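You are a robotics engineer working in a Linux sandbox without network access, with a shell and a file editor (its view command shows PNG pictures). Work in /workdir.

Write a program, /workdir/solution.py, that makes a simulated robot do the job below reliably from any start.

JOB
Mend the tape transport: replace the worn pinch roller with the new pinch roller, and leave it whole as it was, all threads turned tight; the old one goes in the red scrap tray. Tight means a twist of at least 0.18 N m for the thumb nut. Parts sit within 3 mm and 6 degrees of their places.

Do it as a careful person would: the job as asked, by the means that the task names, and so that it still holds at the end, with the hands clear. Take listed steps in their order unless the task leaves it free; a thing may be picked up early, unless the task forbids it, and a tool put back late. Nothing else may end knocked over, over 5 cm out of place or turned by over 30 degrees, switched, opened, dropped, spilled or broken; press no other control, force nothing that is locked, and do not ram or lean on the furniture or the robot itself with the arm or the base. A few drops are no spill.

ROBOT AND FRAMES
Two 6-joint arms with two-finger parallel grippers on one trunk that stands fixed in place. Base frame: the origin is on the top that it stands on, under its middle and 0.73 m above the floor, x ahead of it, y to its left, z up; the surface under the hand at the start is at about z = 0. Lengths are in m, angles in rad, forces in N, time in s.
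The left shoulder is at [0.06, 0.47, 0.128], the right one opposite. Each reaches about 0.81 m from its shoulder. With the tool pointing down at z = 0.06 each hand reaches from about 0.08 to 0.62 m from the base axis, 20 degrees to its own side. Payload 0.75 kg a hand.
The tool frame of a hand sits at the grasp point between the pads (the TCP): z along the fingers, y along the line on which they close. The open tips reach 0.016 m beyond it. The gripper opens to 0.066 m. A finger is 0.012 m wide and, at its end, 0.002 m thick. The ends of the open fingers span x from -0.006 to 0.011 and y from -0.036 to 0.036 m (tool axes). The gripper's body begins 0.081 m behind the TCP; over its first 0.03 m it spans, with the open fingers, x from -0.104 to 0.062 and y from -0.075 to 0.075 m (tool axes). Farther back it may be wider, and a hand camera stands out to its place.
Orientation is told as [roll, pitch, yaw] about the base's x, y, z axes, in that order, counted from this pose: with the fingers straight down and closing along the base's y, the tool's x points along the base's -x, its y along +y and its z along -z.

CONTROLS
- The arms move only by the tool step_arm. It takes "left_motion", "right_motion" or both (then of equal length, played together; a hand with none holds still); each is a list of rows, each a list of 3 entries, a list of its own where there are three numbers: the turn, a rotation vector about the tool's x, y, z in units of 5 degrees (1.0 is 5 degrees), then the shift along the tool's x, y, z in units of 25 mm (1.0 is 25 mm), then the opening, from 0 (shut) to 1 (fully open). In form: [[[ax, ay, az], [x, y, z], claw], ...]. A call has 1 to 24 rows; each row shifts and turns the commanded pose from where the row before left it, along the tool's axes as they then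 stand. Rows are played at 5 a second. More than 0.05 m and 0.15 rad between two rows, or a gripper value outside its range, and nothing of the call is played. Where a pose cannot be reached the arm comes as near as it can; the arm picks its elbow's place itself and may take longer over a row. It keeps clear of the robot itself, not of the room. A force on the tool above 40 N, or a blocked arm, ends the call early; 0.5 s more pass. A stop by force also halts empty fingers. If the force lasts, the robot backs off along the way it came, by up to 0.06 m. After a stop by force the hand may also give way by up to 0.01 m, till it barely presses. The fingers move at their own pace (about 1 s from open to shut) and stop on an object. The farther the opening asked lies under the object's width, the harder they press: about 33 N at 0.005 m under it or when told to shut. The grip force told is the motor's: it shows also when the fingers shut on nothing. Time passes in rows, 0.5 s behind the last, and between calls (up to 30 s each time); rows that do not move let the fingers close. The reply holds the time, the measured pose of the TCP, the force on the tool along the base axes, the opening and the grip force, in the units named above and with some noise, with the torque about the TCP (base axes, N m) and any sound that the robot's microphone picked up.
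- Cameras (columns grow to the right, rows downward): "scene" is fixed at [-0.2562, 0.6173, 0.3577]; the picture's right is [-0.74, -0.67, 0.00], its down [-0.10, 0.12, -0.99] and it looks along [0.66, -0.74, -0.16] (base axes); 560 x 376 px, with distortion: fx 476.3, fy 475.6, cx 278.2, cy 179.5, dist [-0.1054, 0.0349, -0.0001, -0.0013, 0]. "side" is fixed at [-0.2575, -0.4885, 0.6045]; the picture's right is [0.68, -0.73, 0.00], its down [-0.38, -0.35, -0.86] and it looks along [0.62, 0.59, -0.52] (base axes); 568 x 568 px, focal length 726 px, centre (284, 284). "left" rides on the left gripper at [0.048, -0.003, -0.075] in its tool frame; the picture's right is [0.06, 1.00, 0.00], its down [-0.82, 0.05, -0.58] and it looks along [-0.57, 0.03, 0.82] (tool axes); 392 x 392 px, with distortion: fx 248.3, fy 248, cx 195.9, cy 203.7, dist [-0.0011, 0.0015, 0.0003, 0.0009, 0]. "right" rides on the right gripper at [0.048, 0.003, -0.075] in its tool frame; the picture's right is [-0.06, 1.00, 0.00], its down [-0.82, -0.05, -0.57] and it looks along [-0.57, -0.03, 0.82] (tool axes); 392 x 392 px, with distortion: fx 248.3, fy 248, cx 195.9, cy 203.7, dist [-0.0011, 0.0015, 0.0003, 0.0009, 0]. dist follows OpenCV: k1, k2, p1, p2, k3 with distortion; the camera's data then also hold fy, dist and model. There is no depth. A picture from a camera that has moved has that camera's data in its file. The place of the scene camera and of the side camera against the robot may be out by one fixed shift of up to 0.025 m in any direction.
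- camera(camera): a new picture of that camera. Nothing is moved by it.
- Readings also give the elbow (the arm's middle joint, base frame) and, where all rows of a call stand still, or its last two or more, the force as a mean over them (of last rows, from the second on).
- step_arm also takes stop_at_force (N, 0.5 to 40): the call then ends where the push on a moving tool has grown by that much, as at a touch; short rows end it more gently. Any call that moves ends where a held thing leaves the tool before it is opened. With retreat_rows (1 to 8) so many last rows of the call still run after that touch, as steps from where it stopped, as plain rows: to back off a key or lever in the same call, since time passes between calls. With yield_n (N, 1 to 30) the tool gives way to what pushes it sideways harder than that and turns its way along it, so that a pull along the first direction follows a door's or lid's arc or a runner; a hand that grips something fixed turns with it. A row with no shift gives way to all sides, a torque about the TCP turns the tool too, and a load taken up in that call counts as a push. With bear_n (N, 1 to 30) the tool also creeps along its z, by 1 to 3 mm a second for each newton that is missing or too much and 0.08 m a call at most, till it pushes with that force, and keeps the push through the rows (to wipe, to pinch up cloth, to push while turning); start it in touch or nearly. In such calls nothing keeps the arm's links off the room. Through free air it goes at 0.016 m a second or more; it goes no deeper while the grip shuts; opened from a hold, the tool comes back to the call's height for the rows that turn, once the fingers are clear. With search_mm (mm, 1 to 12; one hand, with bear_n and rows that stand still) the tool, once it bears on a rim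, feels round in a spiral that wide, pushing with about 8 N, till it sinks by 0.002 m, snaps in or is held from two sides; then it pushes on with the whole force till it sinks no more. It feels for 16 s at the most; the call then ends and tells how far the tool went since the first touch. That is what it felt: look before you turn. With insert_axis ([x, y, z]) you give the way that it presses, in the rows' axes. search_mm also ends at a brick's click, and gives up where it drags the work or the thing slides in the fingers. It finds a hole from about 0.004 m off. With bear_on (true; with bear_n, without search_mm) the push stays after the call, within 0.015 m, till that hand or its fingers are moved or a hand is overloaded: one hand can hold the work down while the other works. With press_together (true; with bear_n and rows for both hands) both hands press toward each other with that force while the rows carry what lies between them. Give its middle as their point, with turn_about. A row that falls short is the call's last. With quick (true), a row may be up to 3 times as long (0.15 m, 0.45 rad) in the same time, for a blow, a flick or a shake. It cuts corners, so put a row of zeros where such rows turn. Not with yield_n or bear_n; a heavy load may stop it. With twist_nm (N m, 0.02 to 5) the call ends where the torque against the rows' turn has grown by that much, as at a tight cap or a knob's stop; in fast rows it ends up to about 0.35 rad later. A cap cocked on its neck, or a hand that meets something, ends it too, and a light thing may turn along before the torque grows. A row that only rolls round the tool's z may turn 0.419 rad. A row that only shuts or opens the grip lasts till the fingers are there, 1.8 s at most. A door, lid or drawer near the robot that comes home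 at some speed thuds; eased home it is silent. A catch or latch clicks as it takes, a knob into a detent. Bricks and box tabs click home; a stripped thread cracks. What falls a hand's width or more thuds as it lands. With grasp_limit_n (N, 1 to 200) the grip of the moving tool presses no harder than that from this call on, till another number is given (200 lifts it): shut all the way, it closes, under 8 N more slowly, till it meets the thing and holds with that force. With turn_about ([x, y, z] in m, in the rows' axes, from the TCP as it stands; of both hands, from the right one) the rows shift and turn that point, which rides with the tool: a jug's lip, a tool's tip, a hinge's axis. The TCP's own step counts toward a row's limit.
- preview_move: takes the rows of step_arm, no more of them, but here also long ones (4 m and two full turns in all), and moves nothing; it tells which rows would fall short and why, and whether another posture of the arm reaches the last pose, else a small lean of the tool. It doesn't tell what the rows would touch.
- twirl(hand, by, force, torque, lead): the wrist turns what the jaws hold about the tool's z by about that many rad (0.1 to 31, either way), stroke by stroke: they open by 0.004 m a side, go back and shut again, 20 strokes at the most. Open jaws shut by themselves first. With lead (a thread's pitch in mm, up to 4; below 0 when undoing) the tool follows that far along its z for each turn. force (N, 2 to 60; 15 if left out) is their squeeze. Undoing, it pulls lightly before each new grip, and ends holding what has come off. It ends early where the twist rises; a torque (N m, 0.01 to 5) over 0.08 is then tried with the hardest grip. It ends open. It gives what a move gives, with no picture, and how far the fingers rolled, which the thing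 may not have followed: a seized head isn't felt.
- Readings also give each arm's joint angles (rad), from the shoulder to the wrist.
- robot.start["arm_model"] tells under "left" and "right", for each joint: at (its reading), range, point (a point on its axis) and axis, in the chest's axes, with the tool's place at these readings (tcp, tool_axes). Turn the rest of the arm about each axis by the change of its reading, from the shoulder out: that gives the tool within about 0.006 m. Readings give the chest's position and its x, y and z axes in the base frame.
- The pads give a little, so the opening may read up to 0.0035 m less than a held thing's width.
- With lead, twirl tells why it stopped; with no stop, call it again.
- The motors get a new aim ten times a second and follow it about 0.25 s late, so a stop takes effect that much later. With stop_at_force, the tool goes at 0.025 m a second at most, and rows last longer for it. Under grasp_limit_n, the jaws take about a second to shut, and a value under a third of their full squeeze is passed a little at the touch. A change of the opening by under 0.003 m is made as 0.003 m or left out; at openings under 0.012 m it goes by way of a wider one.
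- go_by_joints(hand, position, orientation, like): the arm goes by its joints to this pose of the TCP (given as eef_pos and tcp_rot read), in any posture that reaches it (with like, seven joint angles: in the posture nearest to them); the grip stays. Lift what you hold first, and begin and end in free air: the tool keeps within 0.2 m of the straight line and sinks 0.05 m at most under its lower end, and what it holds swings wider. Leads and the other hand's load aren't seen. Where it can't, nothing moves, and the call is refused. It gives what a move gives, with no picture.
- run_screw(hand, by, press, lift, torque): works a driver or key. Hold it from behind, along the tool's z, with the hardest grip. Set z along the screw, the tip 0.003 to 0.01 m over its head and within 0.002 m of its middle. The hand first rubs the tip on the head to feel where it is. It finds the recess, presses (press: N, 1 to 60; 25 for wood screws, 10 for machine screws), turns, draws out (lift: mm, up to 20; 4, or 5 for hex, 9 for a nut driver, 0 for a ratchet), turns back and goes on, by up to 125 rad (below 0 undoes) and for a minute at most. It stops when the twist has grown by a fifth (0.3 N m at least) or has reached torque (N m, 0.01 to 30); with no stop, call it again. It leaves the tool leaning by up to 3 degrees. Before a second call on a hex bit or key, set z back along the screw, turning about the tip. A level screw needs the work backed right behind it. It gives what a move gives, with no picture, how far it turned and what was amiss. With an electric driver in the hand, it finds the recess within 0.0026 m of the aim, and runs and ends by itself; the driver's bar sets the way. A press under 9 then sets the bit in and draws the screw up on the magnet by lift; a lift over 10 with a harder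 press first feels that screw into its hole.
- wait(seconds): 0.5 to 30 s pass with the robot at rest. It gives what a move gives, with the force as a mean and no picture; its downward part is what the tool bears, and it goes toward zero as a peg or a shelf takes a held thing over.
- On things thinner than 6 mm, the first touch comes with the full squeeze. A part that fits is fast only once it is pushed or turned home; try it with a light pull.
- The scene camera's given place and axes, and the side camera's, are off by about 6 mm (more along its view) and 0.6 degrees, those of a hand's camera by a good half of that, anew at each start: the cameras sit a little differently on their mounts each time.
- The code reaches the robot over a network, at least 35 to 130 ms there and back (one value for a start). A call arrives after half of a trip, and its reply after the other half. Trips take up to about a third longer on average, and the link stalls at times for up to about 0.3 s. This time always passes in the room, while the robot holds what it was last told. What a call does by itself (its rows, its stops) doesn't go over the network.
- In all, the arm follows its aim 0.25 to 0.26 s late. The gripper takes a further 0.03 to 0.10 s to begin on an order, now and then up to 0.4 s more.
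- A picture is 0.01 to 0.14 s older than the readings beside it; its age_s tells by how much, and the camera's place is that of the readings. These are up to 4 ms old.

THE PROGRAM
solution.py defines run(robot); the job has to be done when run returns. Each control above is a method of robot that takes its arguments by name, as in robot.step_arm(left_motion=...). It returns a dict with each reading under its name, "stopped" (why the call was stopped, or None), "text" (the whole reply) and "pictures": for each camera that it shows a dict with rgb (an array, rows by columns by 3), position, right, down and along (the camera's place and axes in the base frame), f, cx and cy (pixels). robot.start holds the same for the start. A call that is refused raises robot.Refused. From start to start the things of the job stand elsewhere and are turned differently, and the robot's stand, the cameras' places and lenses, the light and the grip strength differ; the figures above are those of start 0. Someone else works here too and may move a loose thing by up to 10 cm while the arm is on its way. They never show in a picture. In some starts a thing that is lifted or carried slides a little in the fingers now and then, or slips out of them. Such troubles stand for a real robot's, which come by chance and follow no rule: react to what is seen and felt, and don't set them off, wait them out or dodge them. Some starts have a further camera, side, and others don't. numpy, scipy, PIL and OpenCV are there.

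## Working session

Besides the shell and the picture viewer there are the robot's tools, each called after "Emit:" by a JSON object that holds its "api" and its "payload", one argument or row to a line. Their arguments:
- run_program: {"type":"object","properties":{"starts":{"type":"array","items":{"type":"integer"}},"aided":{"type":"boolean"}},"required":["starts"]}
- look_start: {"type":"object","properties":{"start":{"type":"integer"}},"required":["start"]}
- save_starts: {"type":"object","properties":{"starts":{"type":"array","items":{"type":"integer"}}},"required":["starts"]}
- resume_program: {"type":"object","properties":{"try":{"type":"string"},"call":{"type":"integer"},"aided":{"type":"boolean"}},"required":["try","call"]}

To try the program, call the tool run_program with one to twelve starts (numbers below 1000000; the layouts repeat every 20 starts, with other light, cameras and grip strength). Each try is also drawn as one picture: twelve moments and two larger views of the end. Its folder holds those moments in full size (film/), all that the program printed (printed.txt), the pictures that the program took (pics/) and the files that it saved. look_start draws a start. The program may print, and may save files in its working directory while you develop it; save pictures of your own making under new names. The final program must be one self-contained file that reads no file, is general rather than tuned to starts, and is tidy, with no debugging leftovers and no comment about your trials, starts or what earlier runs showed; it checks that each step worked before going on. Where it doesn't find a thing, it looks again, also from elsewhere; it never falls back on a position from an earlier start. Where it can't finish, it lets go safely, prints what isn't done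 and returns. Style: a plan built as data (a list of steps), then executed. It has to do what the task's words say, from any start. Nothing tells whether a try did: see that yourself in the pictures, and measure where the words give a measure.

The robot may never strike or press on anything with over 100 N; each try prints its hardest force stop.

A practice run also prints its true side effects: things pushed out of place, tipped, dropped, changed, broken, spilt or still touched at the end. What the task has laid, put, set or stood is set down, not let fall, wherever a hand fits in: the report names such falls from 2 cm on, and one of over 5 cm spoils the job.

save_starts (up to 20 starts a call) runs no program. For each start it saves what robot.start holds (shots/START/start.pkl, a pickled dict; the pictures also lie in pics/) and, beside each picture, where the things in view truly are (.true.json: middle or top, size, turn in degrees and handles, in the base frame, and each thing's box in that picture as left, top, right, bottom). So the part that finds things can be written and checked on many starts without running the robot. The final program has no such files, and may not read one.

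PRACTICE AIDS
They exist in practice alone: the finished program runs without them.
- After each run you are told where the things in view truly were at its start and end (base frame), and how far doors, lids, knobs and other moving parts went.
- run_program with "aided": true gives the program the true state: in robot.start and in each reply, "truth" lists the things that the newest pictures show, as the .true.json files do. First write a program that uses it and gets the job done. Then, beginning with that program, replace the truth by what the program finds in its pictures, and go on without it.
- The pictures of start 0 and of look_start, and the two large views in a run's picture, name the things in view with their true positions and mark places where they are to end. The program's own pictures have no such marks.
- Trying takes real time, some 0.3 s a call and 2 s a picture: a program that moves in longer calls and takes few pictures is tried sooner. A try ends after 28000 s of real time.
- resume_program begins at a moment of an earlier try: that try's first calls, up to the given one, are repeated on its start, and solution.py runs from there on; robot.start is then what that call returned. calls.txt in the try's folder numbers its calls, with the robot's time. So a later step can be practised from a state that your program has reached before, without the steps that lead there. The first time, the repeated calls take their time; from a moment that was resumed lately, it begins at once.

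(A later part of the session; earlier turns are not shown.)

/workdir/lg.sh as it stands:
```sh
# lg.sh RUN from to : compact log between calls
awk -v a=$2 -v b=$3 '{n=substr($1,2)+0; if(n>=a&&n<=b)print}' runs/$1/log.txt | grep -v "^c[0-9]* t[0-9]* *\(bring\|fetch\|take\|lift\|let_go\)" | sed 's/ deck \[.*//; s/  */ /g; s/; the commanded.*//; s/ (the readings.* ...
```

```bash
cd /workdir && cat > an_enter.py <<'EOF'
import re,sys,glob,collections,numpy as np
pre=sys.argv[1];T=collections.defaultdict(list);D=collections.defaultdict(list)
for f in sorted(glob.glob('runs/%s_start*/log.txt'%pre),key=lambda f:int(f.split('start')[1].split('/')[0])):
    L=open(f).read().split('\n');st=f.split('start')[1].split('/')[0];i=0
    steps=[(int(l.split()[1][1:]),int(l.split()[4])) for l in L if '=== STEP' in l]
    for (a,k),(b,_) in zip(steps,steps[1:]): D[k].append(b-a)
    for i,l in enumerate(L):
        m=re.match(r'c\d+ t\d+  enter (\w) (.*)',l)
        if not m: continue
        j=i+1;n=0
        while j<len(L) and re.match(r'c\d+ t\d+   ',L[j]):
            if 'touch' in L[j]: n+=1
            j+=1
        T[m.group(2).split()[-1]].append('%s:%d%s'%(st,n,'!'*('TROUBLE' in L[j-1])))
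for k,v in T.items(): print(k,*v)
for k,v in D.items(): print(k,v)
EOF
python3 an_enter.py 014; grep -h -A1 "close_on . .* nut" runs/014_start*/log.txt | grep -o "open .*" | sort | uniq -c
```

```text
roller 4:4 5:4 7:12 9:26! 9:4 10:8 11:4 12:6 13:4 14:4 15:6 16:26! 16:4 19:4
cap 4:2 5:4 7:2 9:6! 9:2 10:4! 10:2 11:2 12:4 13:6! 13:2 14:6 15:4 19:2
shield 4:4 5:2 7:2 9:8 10:8 11:4 12:2 14:2 15:2 19:2
spacer 4:4 4:2 5:4 5:2 7:4 7:6 9:2 9:2 10:2 10:2 11:4 11:2 12:2 12:2 14:4 14:2 15:2 15:4 19:4 19:2
cover 4:2 5:2 7:2 9:2 10:2 11:4 12:2 14:8 15:2 19:4
nut 4:2 4:2 5:2 5:2 7:2 7:4 9:2 9:4! 9:2 10:2 10:2 11:2 11:2 12:2 12:2 14:2 14:2 15:6 15:2 19:4 19:4
0 [22, 28, 23, 23, 21, 28, 22, 22, 23, 22, 22, 21]
1 [6, 8, 7, 6, 7, 8, 7, 6, 7, 7, 7, 7]
2 [4, 11, 3, 4, 4, 13, 4, 4, 3, 4, 3, 7]
3 [96, 101, 99, 98, 95, 95, 109, 94, 98, 101, 99, 103]
4 [12, 12, 13, 13, 13, 12, 13, 13, 12, 14, 12, 12]
5 [101, 97, 109, 107, 110, 105, 103, 109, 111, 107, 117, 110]
6 [15, 12, 15, 15, 16, 12, 15, 14, 15, 15, 14, 16]
7 [32, 31, 29, 31, 38, 35, 36, 32, 34, 33, 30, 35]
8 [28, 26, 26, 26, 27, 25, 30, 26, 32, 26, 27, 27]
9 [33, 28, 33, 35, 32, 26, 37, 32, 38, 35, 34, 33]
10 [28, 31, 37, 31, 37, 33, 34, 30, 35, 32, 31, 34]
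11 [35, 30, 32, 36, 35, 38, 34, 34, 36, 34, 33, 30]
12 [77, 39, 127, 274, 122, 67, 92, 77, 82, 92, 183, 37]
13 [27, 42, 25, 103, 78, 39, 60, 131, 51, 38, 27]
14 [9, 28, 11, 32, 18, 10, 25, 16, 13, 26]
15 [36, 31, 37, 36, 38, 31, 39, 37, 37, 34]
16 [47, 41, 37, 62, 73, 56, 40, 34, 36, 37]
17 [42, 43, 49, 38, 37, 44, 40, 51, 34, 47]
18 [35, 33, 57, 36, 38, 36, 43, 43, 43, 42]
19 [36, 32, 33, 34, 37, 39, 35, 55, 33, 45]
20 [57, 46, 54, 55, 57, 49, 63, 61, 70, 71]
21 [156, 88, 91, 83, 114, 83, 119, 93, 130, 83]
22 [77, 44, 87, 94, 50, 50, 52, 55, 48, 64]
23 [82, 82, 86, 83, 90, 81, 82, 88, 104, 85]
      1 open 26.1
      8 open 26.2
      2 open 26.3
      8 open 26.4
      1 open 26.6
      1 open 26.9
      2 open 27.0
```

```bash
cd /workdir && sh lg.sh 014_start9 826 882 | grep -v " look " | cut -c1-150 | head -70; sh lg.sh 014_start9 405 428 | tail -22
```

```text
c826 twist 0.120 out 0.295 w 0.829 strain Nm -0.06 tz 0.1 net 0.03 open 26.0
c827 twist 0.120 out 0.276 w 0.710 strain Nm -0.07 tz 0.07 net 0.00 open 26.0
c828 twist 0.120 out 0.257 w 0.589 strain Nm -0.07 tz 0.08 net 0.01 open 26.0
c829 twist 0.120 out 0.239 w 0.474 strain Nm -0.11 tz 0.07 net 0.00 open 26.0
c830 twist 0.120 out 0.219 w 0.351 strain Nm -0.08 tz 0.09 net 0.02 open 26.0
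c831 twist 0.120 out 0.200 w 0.231 strain Nm -0.08 tz 0.06 net -0.01 open 26.0
c832 twist 0.120 out 0.182 w 0.114 strain Nm -0.11 tz 0.11 net 0.04 open 26.0
c833 twist 0.120 out 0.163 w -0.003 strain Nm -0.14 tz 0.17 net 0.10 open 26.0
c834 twist 0.120 out 0.145 w -0.119 strain Nm -0.19 tz 0.21 net 0.14 open 26.0
c835 twist 0.000 out 0.144 w -0.123 strain Nm -0.15 tz 0.18 net 0.11 open 26.0
c836 twist 0.120 out 0.126 w -0.234 strain Nm -0.24 tz 0.3 net 0.23 open 26.0
c837 twist 0.000 out 0.126 w -0.238 strain Nm -0.20 tz 0.26 net 0.19 open 26.0
c837 firm_up L right nut
c842 touch tool [ 0.7 -84. 131.2] F 10.1 -16.1 0.1 open 26.4
c842 turned out 0.126 w -0.239 tz -0.02 open 26.4
c843 twist 0.025 out 0.125 w -0.243 strain Nm -0.20 tz 0.31 net 0.24 open 26.4
c844 twist 0.025 out 0.122 w -0.262 strain Nm -0.26 tz 0.36 net 0.29 open 26.4
c845 twist 0.008 out 0.120 w -0.273 strain Nm -0.23 tz 0.35 net 0.28 open 26.4
c846 twist 0.008 out 0.119 w -0.283 strain Nm -0.21 tz 0.33 net 0.26 open 26.4
c847 touch tool [ -0.8 -83.6 131.6] F 5.4 -8.1 -2.7 open 40.3
c848 inspect L right nut 0.002
c849 gap right nut -0.5 sup 0.91/69 (331 8 foot 111 yaw -90 tilt 0)
c849 === STEP 22 start_nut left nut
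c849 spot left nut .
c849 look_closely L left nut
c852 accept left nut [(0.88, 61)] [212.6 218.3 8.6] up 1.00 board (208 218 foot 9 yaw -73 tilt 0)
c852 surround L left nut
c854 accept left nut [(0.87, 60)] [212.5 218.4 8.5] up 1.00 board (208 218 foot 9 yaw -73 tilt 0)
c858 close_on L left nut
c859 touch tool [-123.4 126.9 27.3] F -1.0 0.5 7.1 open 26.4
c861 held left nut sup 0.89/46 local [ 3.4 0.1 18.9] tilt 0.1 at [-128. 128.4 32. ] 0.6 open 26.4 (207 220 foot 32 yaw -74 tilt 0)
c861 enter L left nut
c863 held left nut sup 1.00/46 local [ 3.4 0.2 19.1] tilt 0.1 at [ -0.6 82. 141.8] 0.5 open 26.4 (334 171 foot 142 yaw -75 tilt 1)
c864 touch tool [ 4.1 82.1 144.4] F 1.9 -1.9 5.5 open 26.4
c865 held left nut sup 1.00/45 local [ 3.5 0.2 19.1] tilt 0.2 at [ 0.6 81.2 125.5] 0.2 open 26.4 (335 171 foot 126 yaw -75 tilt 0)
c870 touch tool [ 3.5 80.6 140.3] F 4.3 -5.1 18.9 open 26.4
c871 held left nut sup 0.89/46 local [ 3.4 0.1 19. ] tilt 0.5 at [ 0.3 80.1 121.5] 0.6 open 26.4 (334 170 foot 122 yaw -75 tilt 1)
c873 touch tool [ 3.4 81. 143.9] F -7.8 7.3 -1.3 open 26.4
c874 held left nut sup 0.93/45 local [ 3.5 0.1 18.9] tilt 0.6 at [ 0.1 80.8 125.1] 0.2 open 26.4 (334 171 foot 125 yaw -75 tilt 1)
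c877 touch tool [ 6.6 80.7 138.9] F 6.9 -5.4 17.9 open 26.4
c878 held left nut sup 0.98/45 local [ 5.3 0. 17.2] tilt 11.2 at [ 1.4 80.6 121.4] 10.1 open 26.4 (337 170 foot 119 yaw -76 tilt 9)
c878 TROUBLE the left nut does not go on
c878 recover .
c880 held left nut sup 1.00/45 local [ 5.1 0. 17.6] tilt 11.3 at [ 2.4 79.4 163.3] 10.4 open 26.4 (337 169 foot 160 yaw -76 tilt 10)
c880 park L left nut
c880 set_down L left nut .
c882 held left nut sup 0.93/45 local [ 5.2 -0. 17.5] tilt 11.3 at [-127.1 132.7 23. ] 11.3 open 26.4 (209 227 foot 20 yaw -15 tilt 11)
c416 look l sup 0.88 b6 d62/71 tool [-123.1 -162.4 40.6] w2.36
c416 held new roller sup 0.89/66 local [ 2.9 0.2 18.1] tilt 5.8 at [-124.6 -164.9 22.5] 5.9 open 32.2 (206 -73 foot 21 yaw 131 tilt 7)
c417 touch tool [-118.3 -160.4 27.6] F 5.2 -16.8 11.5 open 32.2
c418 touch tool [-118.5 -160. 27.5] F -1.6 4.9 1.8 open 45.3
c420 look l sup 0.89 b9 d122/138 tool [-118.2 -160.2 66. ] w2.35
c420 accept new roller [(0.97, 91)] [214.5 -71.4 8.7] up 1.00 board (211 -71 foot 9 yaw 132 tilt 0)
c420 spot new roller .
c420 look_closely L new roller
c422 look l sup 0.92 b46 d222/244 tool [-117.9 -165.9 89.9] w2.62
c422 accept new roller False [(0.2, 19)] [214.5 -71.4 8.7] up 1.00 board (223 -78 foot 9 yaw 132 tilt 0)
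c422 accept new roller False [(0.27, 25)] [214.5 -71.4 8.7] up 1.00 board (223 -78 foot 9 yaw 132 tilt 0)
c422 accept new roller [(0.93, 87), (0.53, 31), (0.52, 51)] [226. -78.3 9. ] up 1.00 board (223 -78 foot 9 yaw 132 tilt 0)
c422 surround L new roller
c424 look l sup 0.89 b6 d108/122 tool [-101.9 -165.6 49.1] w2.33
c424 accept new roller False [(0.24, 19)] [226. -78.4 9. ] up 1.00 board (233 -84 foot 9 yaw 132 tilt 0)
c424 accept new roller False [(0.24, 19)] [226. -78.4 9. ] up 1.00 board (233 -84 foot 9 yaw 132 tilt 0)
c424 TROUBLE the new roller is not where it was
c424 recover .
c425 touch tool [-102.6 -164.2 48.1] F -1.8 6.1 1.8 open 57.0
c427 look l sup 0.91 b36 d355/394 tool [-113.5 -136.1 176.6] w2.32
c427 spot new roller .
c427 look_closely L new roller
```

```bash
cd /workdir; ls; wc -l src/*.py job.py harness.py; df -h /workdir | tail -1
```

```text
__pycache__
an1.py
an2.py
an3.py
an4.py
an5.py
an6.py
an7.py
an8.py
an_enter.py
build.sh
core.py
data
dev.py
dump.py
ed.py
exp006.py
fake.py
harness.py
job.py
lg.sh
mont.py
pic.py
pics
rect.py
replay.py
runs
shots
sim.py
solution.py
src
src013
start0
t_calib.py
t_col.py
t_data.py
t_dbg.py
t_find.py
t_hand.py
t_replay.py
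t_show.py
t_v1.py
t_v2.py
tools.py
v
viewfit.py
vis0.py
   222 src/a_geometry.py
   213 src/b_vision.py
   269 src/c_arm.py
   340 src/d_world.py
   726 src/e_job.py
  1770 job.py
    91 harness.py
  3631 total
/dev/vda        252G  2.7G   79G   4% /
```

```bash
cd /workdir; cat src/a_geometry.py src/b_vision.py
```

```text
"""Replaces the pinch roller of a tape transport, guided by the two hand cameras.

The transport, its parts and the board are models of boxes and discs, fitted to the edges in the
pictures. The same fits correct the arms' readings. The job itself is the list PLAN at the end.
"""

from itertools import islice, product

import cv2
import numpy as np
from scipy.linalg import block_diag
from scipy.ndimage import maximum_filter
from scipy.signal import fftconvolve
from scipy.spatial.transform import Rotation


class Trouble(Exception):
    """A step did not work."""


# ---------------------------------------------------------------- poses

DOWN = np.diag([-1.0, 1.0, -1.0])
TURN = 2 * np.pi
AROUND = np.radians(np.arange(-180, 180, 15))
inv = np.linalg.inv
norm = np.linalg.norm


def turn(vector):
    return cv2.Rodrigues(np.asarray(vector, float))[0]


def turn_vector(matrix):
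    return Rotation.from_matrix(matrix).as_rotvec()


def pose(position=(0, 0, 0), axes=np.eye(3)):
    result = np.eye(4)
    result[:3, :3], result[:3, 3] = axes, position
    return result


def level(x, y, z, yaw=0.0):
    return pose((x, y, z), turn((0, 0, yaw)))


def hand(x, y, z, yaw=0.0):
    """A tool pose with the fingers straight down."""
    return level(x, y, z, yaw) @ pose(axes=DOWN)


def pitched(angle):
    return pose(axes=turn((0, angle, 0)))


def yaw_of(frame):
    return np.arctan2(-frame[0, 1], frame[1, 1])


def tilt_of(frame):
    return np.arccos(min(1.0, abs(frame[2, 2])))


def wrapped(angle):
    return (angle + np.pi) % TURN - np.pi


def nudged(frame, change):
    """The frame shifted by change[:3] and turned about its origin by change[3:]."""
    return pose(frame[:3, 3] + change[:3], turn(change[3:]) @ frame[:3, :3])


def raised(frame, height):
    return pose(frame[:3, 3] + (0, 0, height), frame[:3, :3])


def difference(goal, frame):
    return np.r_[goal[:3, 3] - frame[:3, 3], turn_vector(goal[:3, :3] @ frame[:3, :3].T)]


def carry(frame, points):
    return np.asarray(points) @ frame[:3, :3].T + frame[:3, 3]


def spread(shift, angle, frame=np.eye(4)):
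    """Covariance of a pose from the deviations of its shifts and turns along the frame's axes."""
    axes = np.kron(np.eye(2), frame[:3, :3])
    return axes @ np.diag(np.r_[np.broadcast_to(shift, 3), np.broadcast_to(angle, 3)] ** 2) @ axes.T


# ---------------------------------------------------------------- shapes


class Box:
    def __init__(self, x, y, size_x, size_y, foot, top, step=0.005, drawn=True):
        self.low = np.array([x - size_x / 2, y - size_y / 2, foot])
        self.high = np.array([x + size_x / 2, y + size_y / 2, top])
        self.middle, self.radius = np.array([x, y]), np.hypot(size_x, size_y) / 2
        self.foot, self.top, self.step, self.drawn = foot, top, step, drawn

    def edges(self, eye):
        """Points and directions along the edges that face the eye. A side seen edge-on does not count."""
        margin = np.array([1, 1, 0]) * 0.014 * (eye[2] - self.top) ** 2 / (self.top - self.foot)
        ends, facing = (self.low, self.high), (eye < self.low - margin, eye > self.high + margin)
        found = [np.zeros((0, 6))]
        for along, b, c in ((0, 1, 2), (1, 0, 2), (2, 0, 1)):
            count = max(1 if along == 2 else 5, int((self.high - self.low)[along] / self.step))
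            for i, j in ((0, 0), (0, 1), (1, 0), (1, 1)):
                if facing[i][b] or facing[j][c]:
                    line = np.zeros((count, 6))
                    line[:, :3] = self.low + np.outer((np.arange(count) + 0.5) / count, self.high - self.low)
                    line[:, b], line[:, c], line[:, 3 + along] = ends[i][b], ends[j][c], 1
                    found.append(line)
        return np.vstack(found)

    def hides(self, eye, points):
        ray = points - eye + 1e-9
        a, b = (self.low - eye) / ray, (self.high - eye) / ray
        enter, leave = np.minimum(a, b).max(1), np.maximum(a, b).min(1)
        return (enter < leave) & (enter < 0.997) & (leave > 0)

    def distance(self, points):
        return np.maximum(self.low - points, points - self.high).max(1)


class Rim(Box):
    """The outside of an open box: it is seen, but things can be in it."""

    def distance(self, points):
        return np.ones(len(points))

    def hides(self, eye, points):
        return np.zeros(len(points), bool)


class Disc:
    """An upright cylinder; rings are the radii of further circles on its ends."""

    def __init__(self, x, y, radius, foot, top, rings=(), drawn=True):
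        self.middle, self.radius, self.foot, self.top = np.array([x, y]), radius, foot, top
        self.rings, self.drawn = rings, drawn

    def edges(self, eye):
        def circle(radius, z, angles):
            c, s = np.cos(angles), np.sin(angles)
            return np.c_[self.middle[0] + radius * c, self.middle[1] + radius * s, z + 0 * c, -s, c, 0 * c]

        def around(radius):
            return np.linspace(0, TURN, int(6 + 2200 * radius), endpoint=False)

        near, far = (self.top, self.foot) if eye[2] > self.foot else (self.foot, self.top)
        found = [circle(radius, near, around(radius)) for radius in (self.radius, *self.rings)]
        away = eye[:2] - self.middle
        if norm(away) > 1.2 * self.radius and self.top - self.foot > 0.002:
            toward, half = np.arctan2(away[1], away[0]), np.arccos(self.radius / norm(away))
            angles = around(self.radius) - np.pi
            found.append(circle(self.radius, far, toward + angles[np.abs(angles) < half]))
            for z in np.arange(self.foot + 0.002, self.top - 0.001, 0.003):
                sides = circle(self.radius, z, toward + np.array([-half, half]))
                sides[:, 3:] = 0, 0, 1
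                found.append(sides)
        return np.vstack(found)

    def hides(self, eye, points):
        ray, start = points - eye + 1e-9, eye[:2] - self.middle
        a, b = (ray[:, :2] ** 2).sum(1), ray[:, :2] @ start
        root = np.sqrt(np.maximum(b * b - a * (start @ start - (0.98 * self.radius) ** 2), 0))
        z0, z1 = (self.foot - eye[2]) / ray[:, 2], (self.top - eye[2]) / ray[:, 2]
        enter = np.maximum((-b - root) / a, np.minimum(z0, z1))
        leave = np.minimum((-b + root) / a, np.maximum(z0, z1))
        return (enter < leave) & (enter < 0.997) & (leave > 0)

    def distance(self, points):
        return np.max([norm(points[:, :2] - self.middle, axis=1) - self.radius,
                       self.foot - points[:, 2], points[:, 2] - self.top], 0)


class Body:
    """A rigid thing. It may ride on a carrier: the board, the deck or a hand.

    `tint` is how much redder, bluer and at most lighter than the board its top looks, as logarithms.
    It is `astray` while it has not been seen from close by since it fell or was moved.
    """

    def __init__(self, name, shapes, tint=None):
        self.name, self.shapes, self.tint = name, shapes, tint
        self.radius, self.height = shapes[0].radius, max(shape.top for shape in shapes)
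        self.face = next(shape for shape in shapes if shape.drawn)
        self.round = isinstance(self.face, Disc)
        self.centre = np.array([0, 0, (self.face.foot + self.face.top) / 2])
        self.carrier, self.local = None, np.eye(4)
        self.untouched, self.astray = True, False

    @property
    def frame(self):
        return self.local if self.carrier is None else self.carrier.frame @ self.local

    def put(self, frame, carrier=None):
        self.carrier, self.local = carrier, frame if carrier is None else inv(carrier.frame) @ frame

    def edges(self, eye, frame):
        eye = carry(inv(frame), eye)
        found = np.vstack([shape.edges(eye) for shape in self.shapes if shape.drawn])
        return np.c_[carry(frame, found[:, :3]), found[:, 3:] @ frame[:3, :3].T]

    def hides(self, eye, points, frame):
        back = inv(frame)
        eye, points = carry(back, eye), carry(back, points)
        return np.any([shape.hides(eye, points) for shape in self.shapes], 0)

    def top_points(self, scales):
        """Points on the top face, along its outline shrunk by each scale."""
        rim = self.face.edges(np.array([0, 0, 1.0]))[:, :3]
        rim = rim[norm(rim[:, :2], axis=1) > 0.9 * self.radius] if self.round else rim
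        return np.vstack([rim * (scale, scale, 1) for scale in scales])

    def distance(self, points):
        points = carry(inv(self.frame), points)
        return np.min([shape.distance(points) for shape in self.shapes], 0)


# ---------------------------------------------------------------- pictures

TIP = 0.0164
STILL = spread(1e-6, 1e-6)


class Fingers(Body):
    """The edges near both fingertips, each with the dark finger on its left."""

    def __init__(self, opening):
        super().__init__("fingers", [Disc(0, 0, 0, 0, 0)])
        lines = []
        for side in (-1, 1):
            y = side * opening / 2
            for start, way, steps, sense in (
                    ((0.0086, y, TIP), (-1, 0, 0), np.linspace(0.002, 0.0075, 8), 1),
                    ((-0.00086, y, TIP), (-0.2255, side * 0.03, -1), np.linspace(0.002, 0.016, 10), 1),
                    ((0.0086, y + side * 0.0033, TIP), (0.253, side * 0.251, -1), np.linspace(0.002, 0.012, 10), -1)):
                lines.append(np.c_[start + np.outer(steps, way), np.tile(way, (len(steps), 1)) * -side * sense])
        self.lines = np.vstack(lines)

    def edges(self, eye, frame):
        return self.lines


class Fit:
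    """Poses fitted to a picture: the camera's first, then one for each group of bodies."""

    def __init__(self, frames, covariance, surprise, pixels, hits, owners):
        self.frames, self.covariance = frames, covariance
        self.pixels, self.hits, self.owners = pixels, hits, owners
        self.support = hits.sum() / max(len(hits), 1)
        self.merit = 2 * hits.sum() - len(hits) - surprise


class View:
    """One picture of a hand camera, whose pose in the base frame is `camera`."""

    def __init__(self, picture):
        self.rgb = picture["rgb"]
        self.image = cv2.GaussianBlur(self.rgb.astype(np.float32), (0, 0), 0.7)
        self.focal = np.array([picture["f"], picture.get("fy", picture["f"])])
        self.centre = np.array([picture["cx"], picture["cy"]])
        self.dist = np.array(picture.get("dist", np.zeros(5)), float)
        axes = np.array([picture["right"], picture["down"], picture["along"]]).T
        self.camera = pose(picture["position"], turn(turn_vector(axes)))
        self.free = np.ones(self.rgb.shape[:2], bool)

    def project(self, points, camera=None):
        seen = carry(inv(self.camera if camera is None else camera), points)
        x, y = (seen[..., i] / np.maximum(seen[..., 2], 1e-3) for i in (0, 1))
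        k1, k2, p1, p2, k3 = self.dist
        r2 = np.minimum(x * x + y * y, 4)
        gain = 1 + r2 * (k1 + r2 * (k2 + r2 * k3))
        pixels = np.stack([x * gain + 2 * p1 * x * y + p2 * (r2 + 2 * x * x),
                           y * gain + 2 * p2 * x * y + p1 * (r2 + 2 * y * y)], -1)
        return np.clip(self.centre + self.focal * pixels, -3000, 3000)

    def shows(self, pixels):
        height, width = self.free.shape
        u, v = pixels[..., 0], pixels[..., 1]
        inside = (u > 2) & (v > 2) & (u < width - 3) & (v < height - 3)
        return inside & self.free[np.where(inside, v, 0).astype(int), np.where(inside, u, 0).astype(int)]

    def sample(self, pixels):
        pixels = np.asarray(pixels, np.float32)
        return cv2.remap(self.image, pixels[..., 0], pixels[..., 1], cv2.INTER_LINEAR,
                         borderMode=cv2.BORDER_REPLICATE)

    def hide_fingers(self, mount, opening):
        covered = np.zeros(self.free.shape, np.uint8)
        finger = [(0.0095, 0, TIP), (-0.001, 0, TIP), (0.009, 0.002, TIP), (-0.001, 0.002, TIP),
                  (-0.021, 0.001, -0.06), (-0.021, 0.022, -0.06), (0.023, 0.002, -0.04), (0.023, 0.017, -0.04)]
        knuckle = [(x, y, z) for x, z in ((0.02, -0.034), (0.033, -0.044), (0.03, -0.052), (0.0, -0.06))
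                   for y in (0.002, 0.03)] + [(-0.015, 0.05, -0.068)]
        for side in (-1, 1):
            for corners in (finger, knuckle):
                outline = self.project((np.array(corners) + (0, opening / 2, 0)) * (1, side, 1), mount)
                cv2.fillConvexPoly(covered, cv2.convexHull(outline.astype(np.int32)), 1)
        self.free = cv2.dilate(covered, np.ones((7, 7))) == 0

    def crossings(self, pixels, normals, reach, dark_to_light=False):
        """Offsets and strengths of the colour steps along each normal."""
        offsets = np.arange(-reach - 1.5, reach + 1.6, 0.5)
        along = normals[:, ::-1] * (-1, 1)
        line = pixels[:, None] + offsets[:, None] * normals[:, None]
        profile = sum(self.sample(line + t * along[:, None]) for t in (-1.5, 0, 1.5)) / 3
        change = profile[:, 4:] - profile[:, :-4]
        grey = change.mean(2)
        if dark_to_light:
            size = np.maximum(grey, 0)
        else:
            size = np.sqrt(grey ** 2 + 1.5 * ((change - grey[..., None]) ** 2).sum(2))
        before, here, after = size[:, :-2], size[:, 1:-1], size[:, 2:]
        strength = here / (2 * np.sqrt(profile[:, 3:-3].mean(2) + 6))
        strength *= (here >= before) & (here > after) & (strength > 0.3)
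        fine = np.clip(0.25 * (before - after) / np.minimum(before - 2 * here + after, -1e-6), -0.5, 0.5)
        return offsets[3:-3] + fine, np.minimum(strength, 1.5)

    def outline(self, groups, others, frames):
        """The edges that the picture should show, and the number of the group that each belongs to."""
        eye = frames[0][:3, 3]
        placed = [(owner, body, frames[owner] @ inv(group[0].frame) @ body.frame)
                  for owner, group in enumerate(groups, 1) for body in group]
        edges = [body.edges(eye, frame) for _, body, frame in placed]
        owners = np.repeat([owner for owner, _, _ in placed], [len(found) for found in edges])
        edges = np.vstack(edges)
        seen = self.shows(self.project(edges[:, :3], frames[0]))
        for _, body, frame in placed + [(0, body, body.frame) for body in others]:
            seen[seen] = ~body.hides(eye, edges[seen, :3], frame)
        return edges[seen], owners[seen]

    def align(self, groups, others, covariance, reaches, start=0.0, **options):
        """Shifts the camera and each group of bodies until their edges lie on the picture's."""
        def shifted():
            return [nudged(frame, change) for frame, change in zip(guess, drift.reshape(-1, 6))]

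        guess = [self.camera] + [group[0].frame for group in groups]
        prior, drift = inv(covariance), np.zeros(len(covariance)) + start
        for reach in reaches:
            frames = shifted()
            edges, owners = self.outline(groups, others, frames)
            if len(edges) < 8:
                return Fit(guess, covariance, 0, np.zeros((0, 2)), np.zeros(0, bool), np.zeros(0, int))
            points = edges[:, :3]
            pixels = self.project(points, frames[0])
            along = self.project(points + 1e-5 * edges[:, 3:], frames[0]) - pixels
            normals = along[:, ::-1] * (1, -1) / (norm(along, axis=1, keepdims=True) + 1e-12)
            offsets, strength = self.crossings(pixels, normals, reach, **options)
            pull = np.stack([((self.project(points + 1e-5 * e, frames[0]) - pixels) * normals).sum(1) / 1e-5
                             for e in np.eye(3)], 1)
            signs = [-1] + [(owners == i)[:, None] for i in range(1, len(frames))]
            slope = np.hstack([sign * np.c_[pull, np.cross(points - frame[:3, 3], pull)]
                               for sign, frame in zip(signs, frames)])
            change = np.zeros(len(drift))
            for scale in np.geomspace(0.6 * reach, max(0.7, reach / 6), 6):
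                weights = strength * np.exp(-0.5 * ((offsets - (slope @ change)[:, None]) / scale) ** 2)
                total = weights.sum(1)
                aim = (weights * offsets).sum(1) / (total + 1e-9)
                trust = total / (total + 0.15) / max(scale, 1.2) ** 2
                information = slope.T @ (trust[:, None] * slope) + prior
                change = np.linalg.solve(information, slope.T @ (trust * aim) - prior @ drift)
            drift = drift + change
        return Fit(shifted(), inv(information), drift @ prior @ drift,
                   pixels + normals * (slope @ change)[:, None], total > 0.2, owners)

    def search(self, groups, others, covariance, tries, reaches=(12, 7, 4, 3), **options):
        """The best of several fits that begin at poses scattered about the guess."""
        scatter = np.random.default_rng(0).multivariate_normal(np.zeros(len(covariance)), covariance, tries)
        fits = [self.align(groups, others, covariance, (4, 3), **options)]
        fits += [self.align(groups, others, covariance, reaches, start * (i > 0), **options)
                 for i, start in enumerate(scatter)]
        return max(fits, key=lambda fit: fit.merit)

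    def locate(self, body, others, doubt, tries=1, reaches=(7, 4, 3)):
        """Fits one body while the camera stays."""
        return self.search([[body]], others, block_diag(STILL, doubt), tries, reaches)

    def edge_map(self, pixels, blur):
        """The edges on a grid of pixels, as complex numbers at twice their normals' angles."""
        image = self.sample(pixels)
        change = np.gradient(image, axis=0) + 1j * np.gradient(image, axis=1)
        grey = change.mean(2)
        field = grey ** 2 + 1.5 * ((change - grey[..., None]) ** 2).sum(2)
        strength = np.clip(np.sqrt(np.abs(field) / (image.mean(2) + 6)) - 0.15, 0, 0.6)
        field *= strength * self.shows(pixels) / (np.abs(field) + 1e-9)
        return cv2.GaussianBlur(field.real, (0, 0), blur) + 1j * cv2.GaussianBlur(field.imag, (0, 0), blur)

    def sweep(self, faces, centre, span, yaws, cell, blur):
        """Places (x, y, yaw) near the centre where the top faces, as (shape, height), match; best first."""
        axis = np.arange(-span, span, cell)
        grid = np.stack(np.meshgrid(centre[0] + axis, centre[1] + axis, indexing="ij"), -1)
        scores = np.zeros((len(yaws), len(axis), len(axis)))
        for shape, height in faces:
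            field = self.edge_map(self.project(np.dstack([grid, np.full(grid.shape[:2], height)])), blur)
            rim = shape.edges(np.r_[shape.middle, 1.0])
            half = int(norm(rim[:, :2], axis=1).max() / cell) + 2
            for score, yaw in zip(scores, yaws):
                spots, ways = (np.exp(1j * yaw) * (rim[:, i] + 1j * rim[:, i + 1]) for i in (0, 3))
                stencil = np.zeros((2 * half + 1, 2 * half + 1), complex)
                cells = [half - np.round(part / cell).astype(int) for part in (spots.real, spots.imag)]
                np.add.at(stencil, tuple(cells), -np.conj(ways) ** 2)
                score += fftconvolve(field, stencil, "same").real
        peaks = np.argwhere((scores == maximum_filter(scores, (3, 9, 9))) & (scores > 0.25 * scores.max()))
        peaks = peaks[np.argsort(-scores[tuple(peaks.T)])]
        return [(*grid[i, j], yaws[k]) for k, i, j in peaks[:40]]

    def scan(self, body, frames, span):
        """Shifts each pose on the level, within the span, to where the body's outline matches. Best first."""
        eye, size = self.camera[:3, 3], self.free.shape[::-1]
        field = self.edge_map(np.dstack(np.indices(size)), 1.2)
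        axis = np.arange(-span, span, 0.002)
        shifts = np.stack(np.meshgrid(axis, axis, 0.0), -1).reshape(-1, 3)
        found = []
        for frame in frames:
            edges = body.edges(eye, frame)
            edges = edges[~body.hides(eye, edges[:, :3], frame)]
            points = edges[:, :3]
            ways = (self.project(points + 1e-5 * edges[:, 3:]) - self.project(points)) @ (1, 1j)
            u, v = np.clip(self.project(points + shifts[:, None]).round(), 0, np.subtract(size, 1)).astype(int).T
            scores = (-np.exp(-2j * np.angle(ways)) @ field[u, v]).real / np.sqrt(len(points))
            found.append((scores.max(), nudged(frame, np.r_[shifts[scores.argmax()], 0, 0, 0])))
        return [frame for score, frame in sorted(found, key=lambda pair: -pair[0]) if score > 0]

    def colour(self, points, others):
        """Median colour of those points that can be seen, or None."""
        pixels = self.project(points)
        seen = self.shows(pixels)
        for body in others:
            seen &= ~body.hides(self.camera[:3, 3], points, body.frame)
        return np.median(self.sample(pixels[seen][None])[0], 0) if seen.sum() > 5 else None
```

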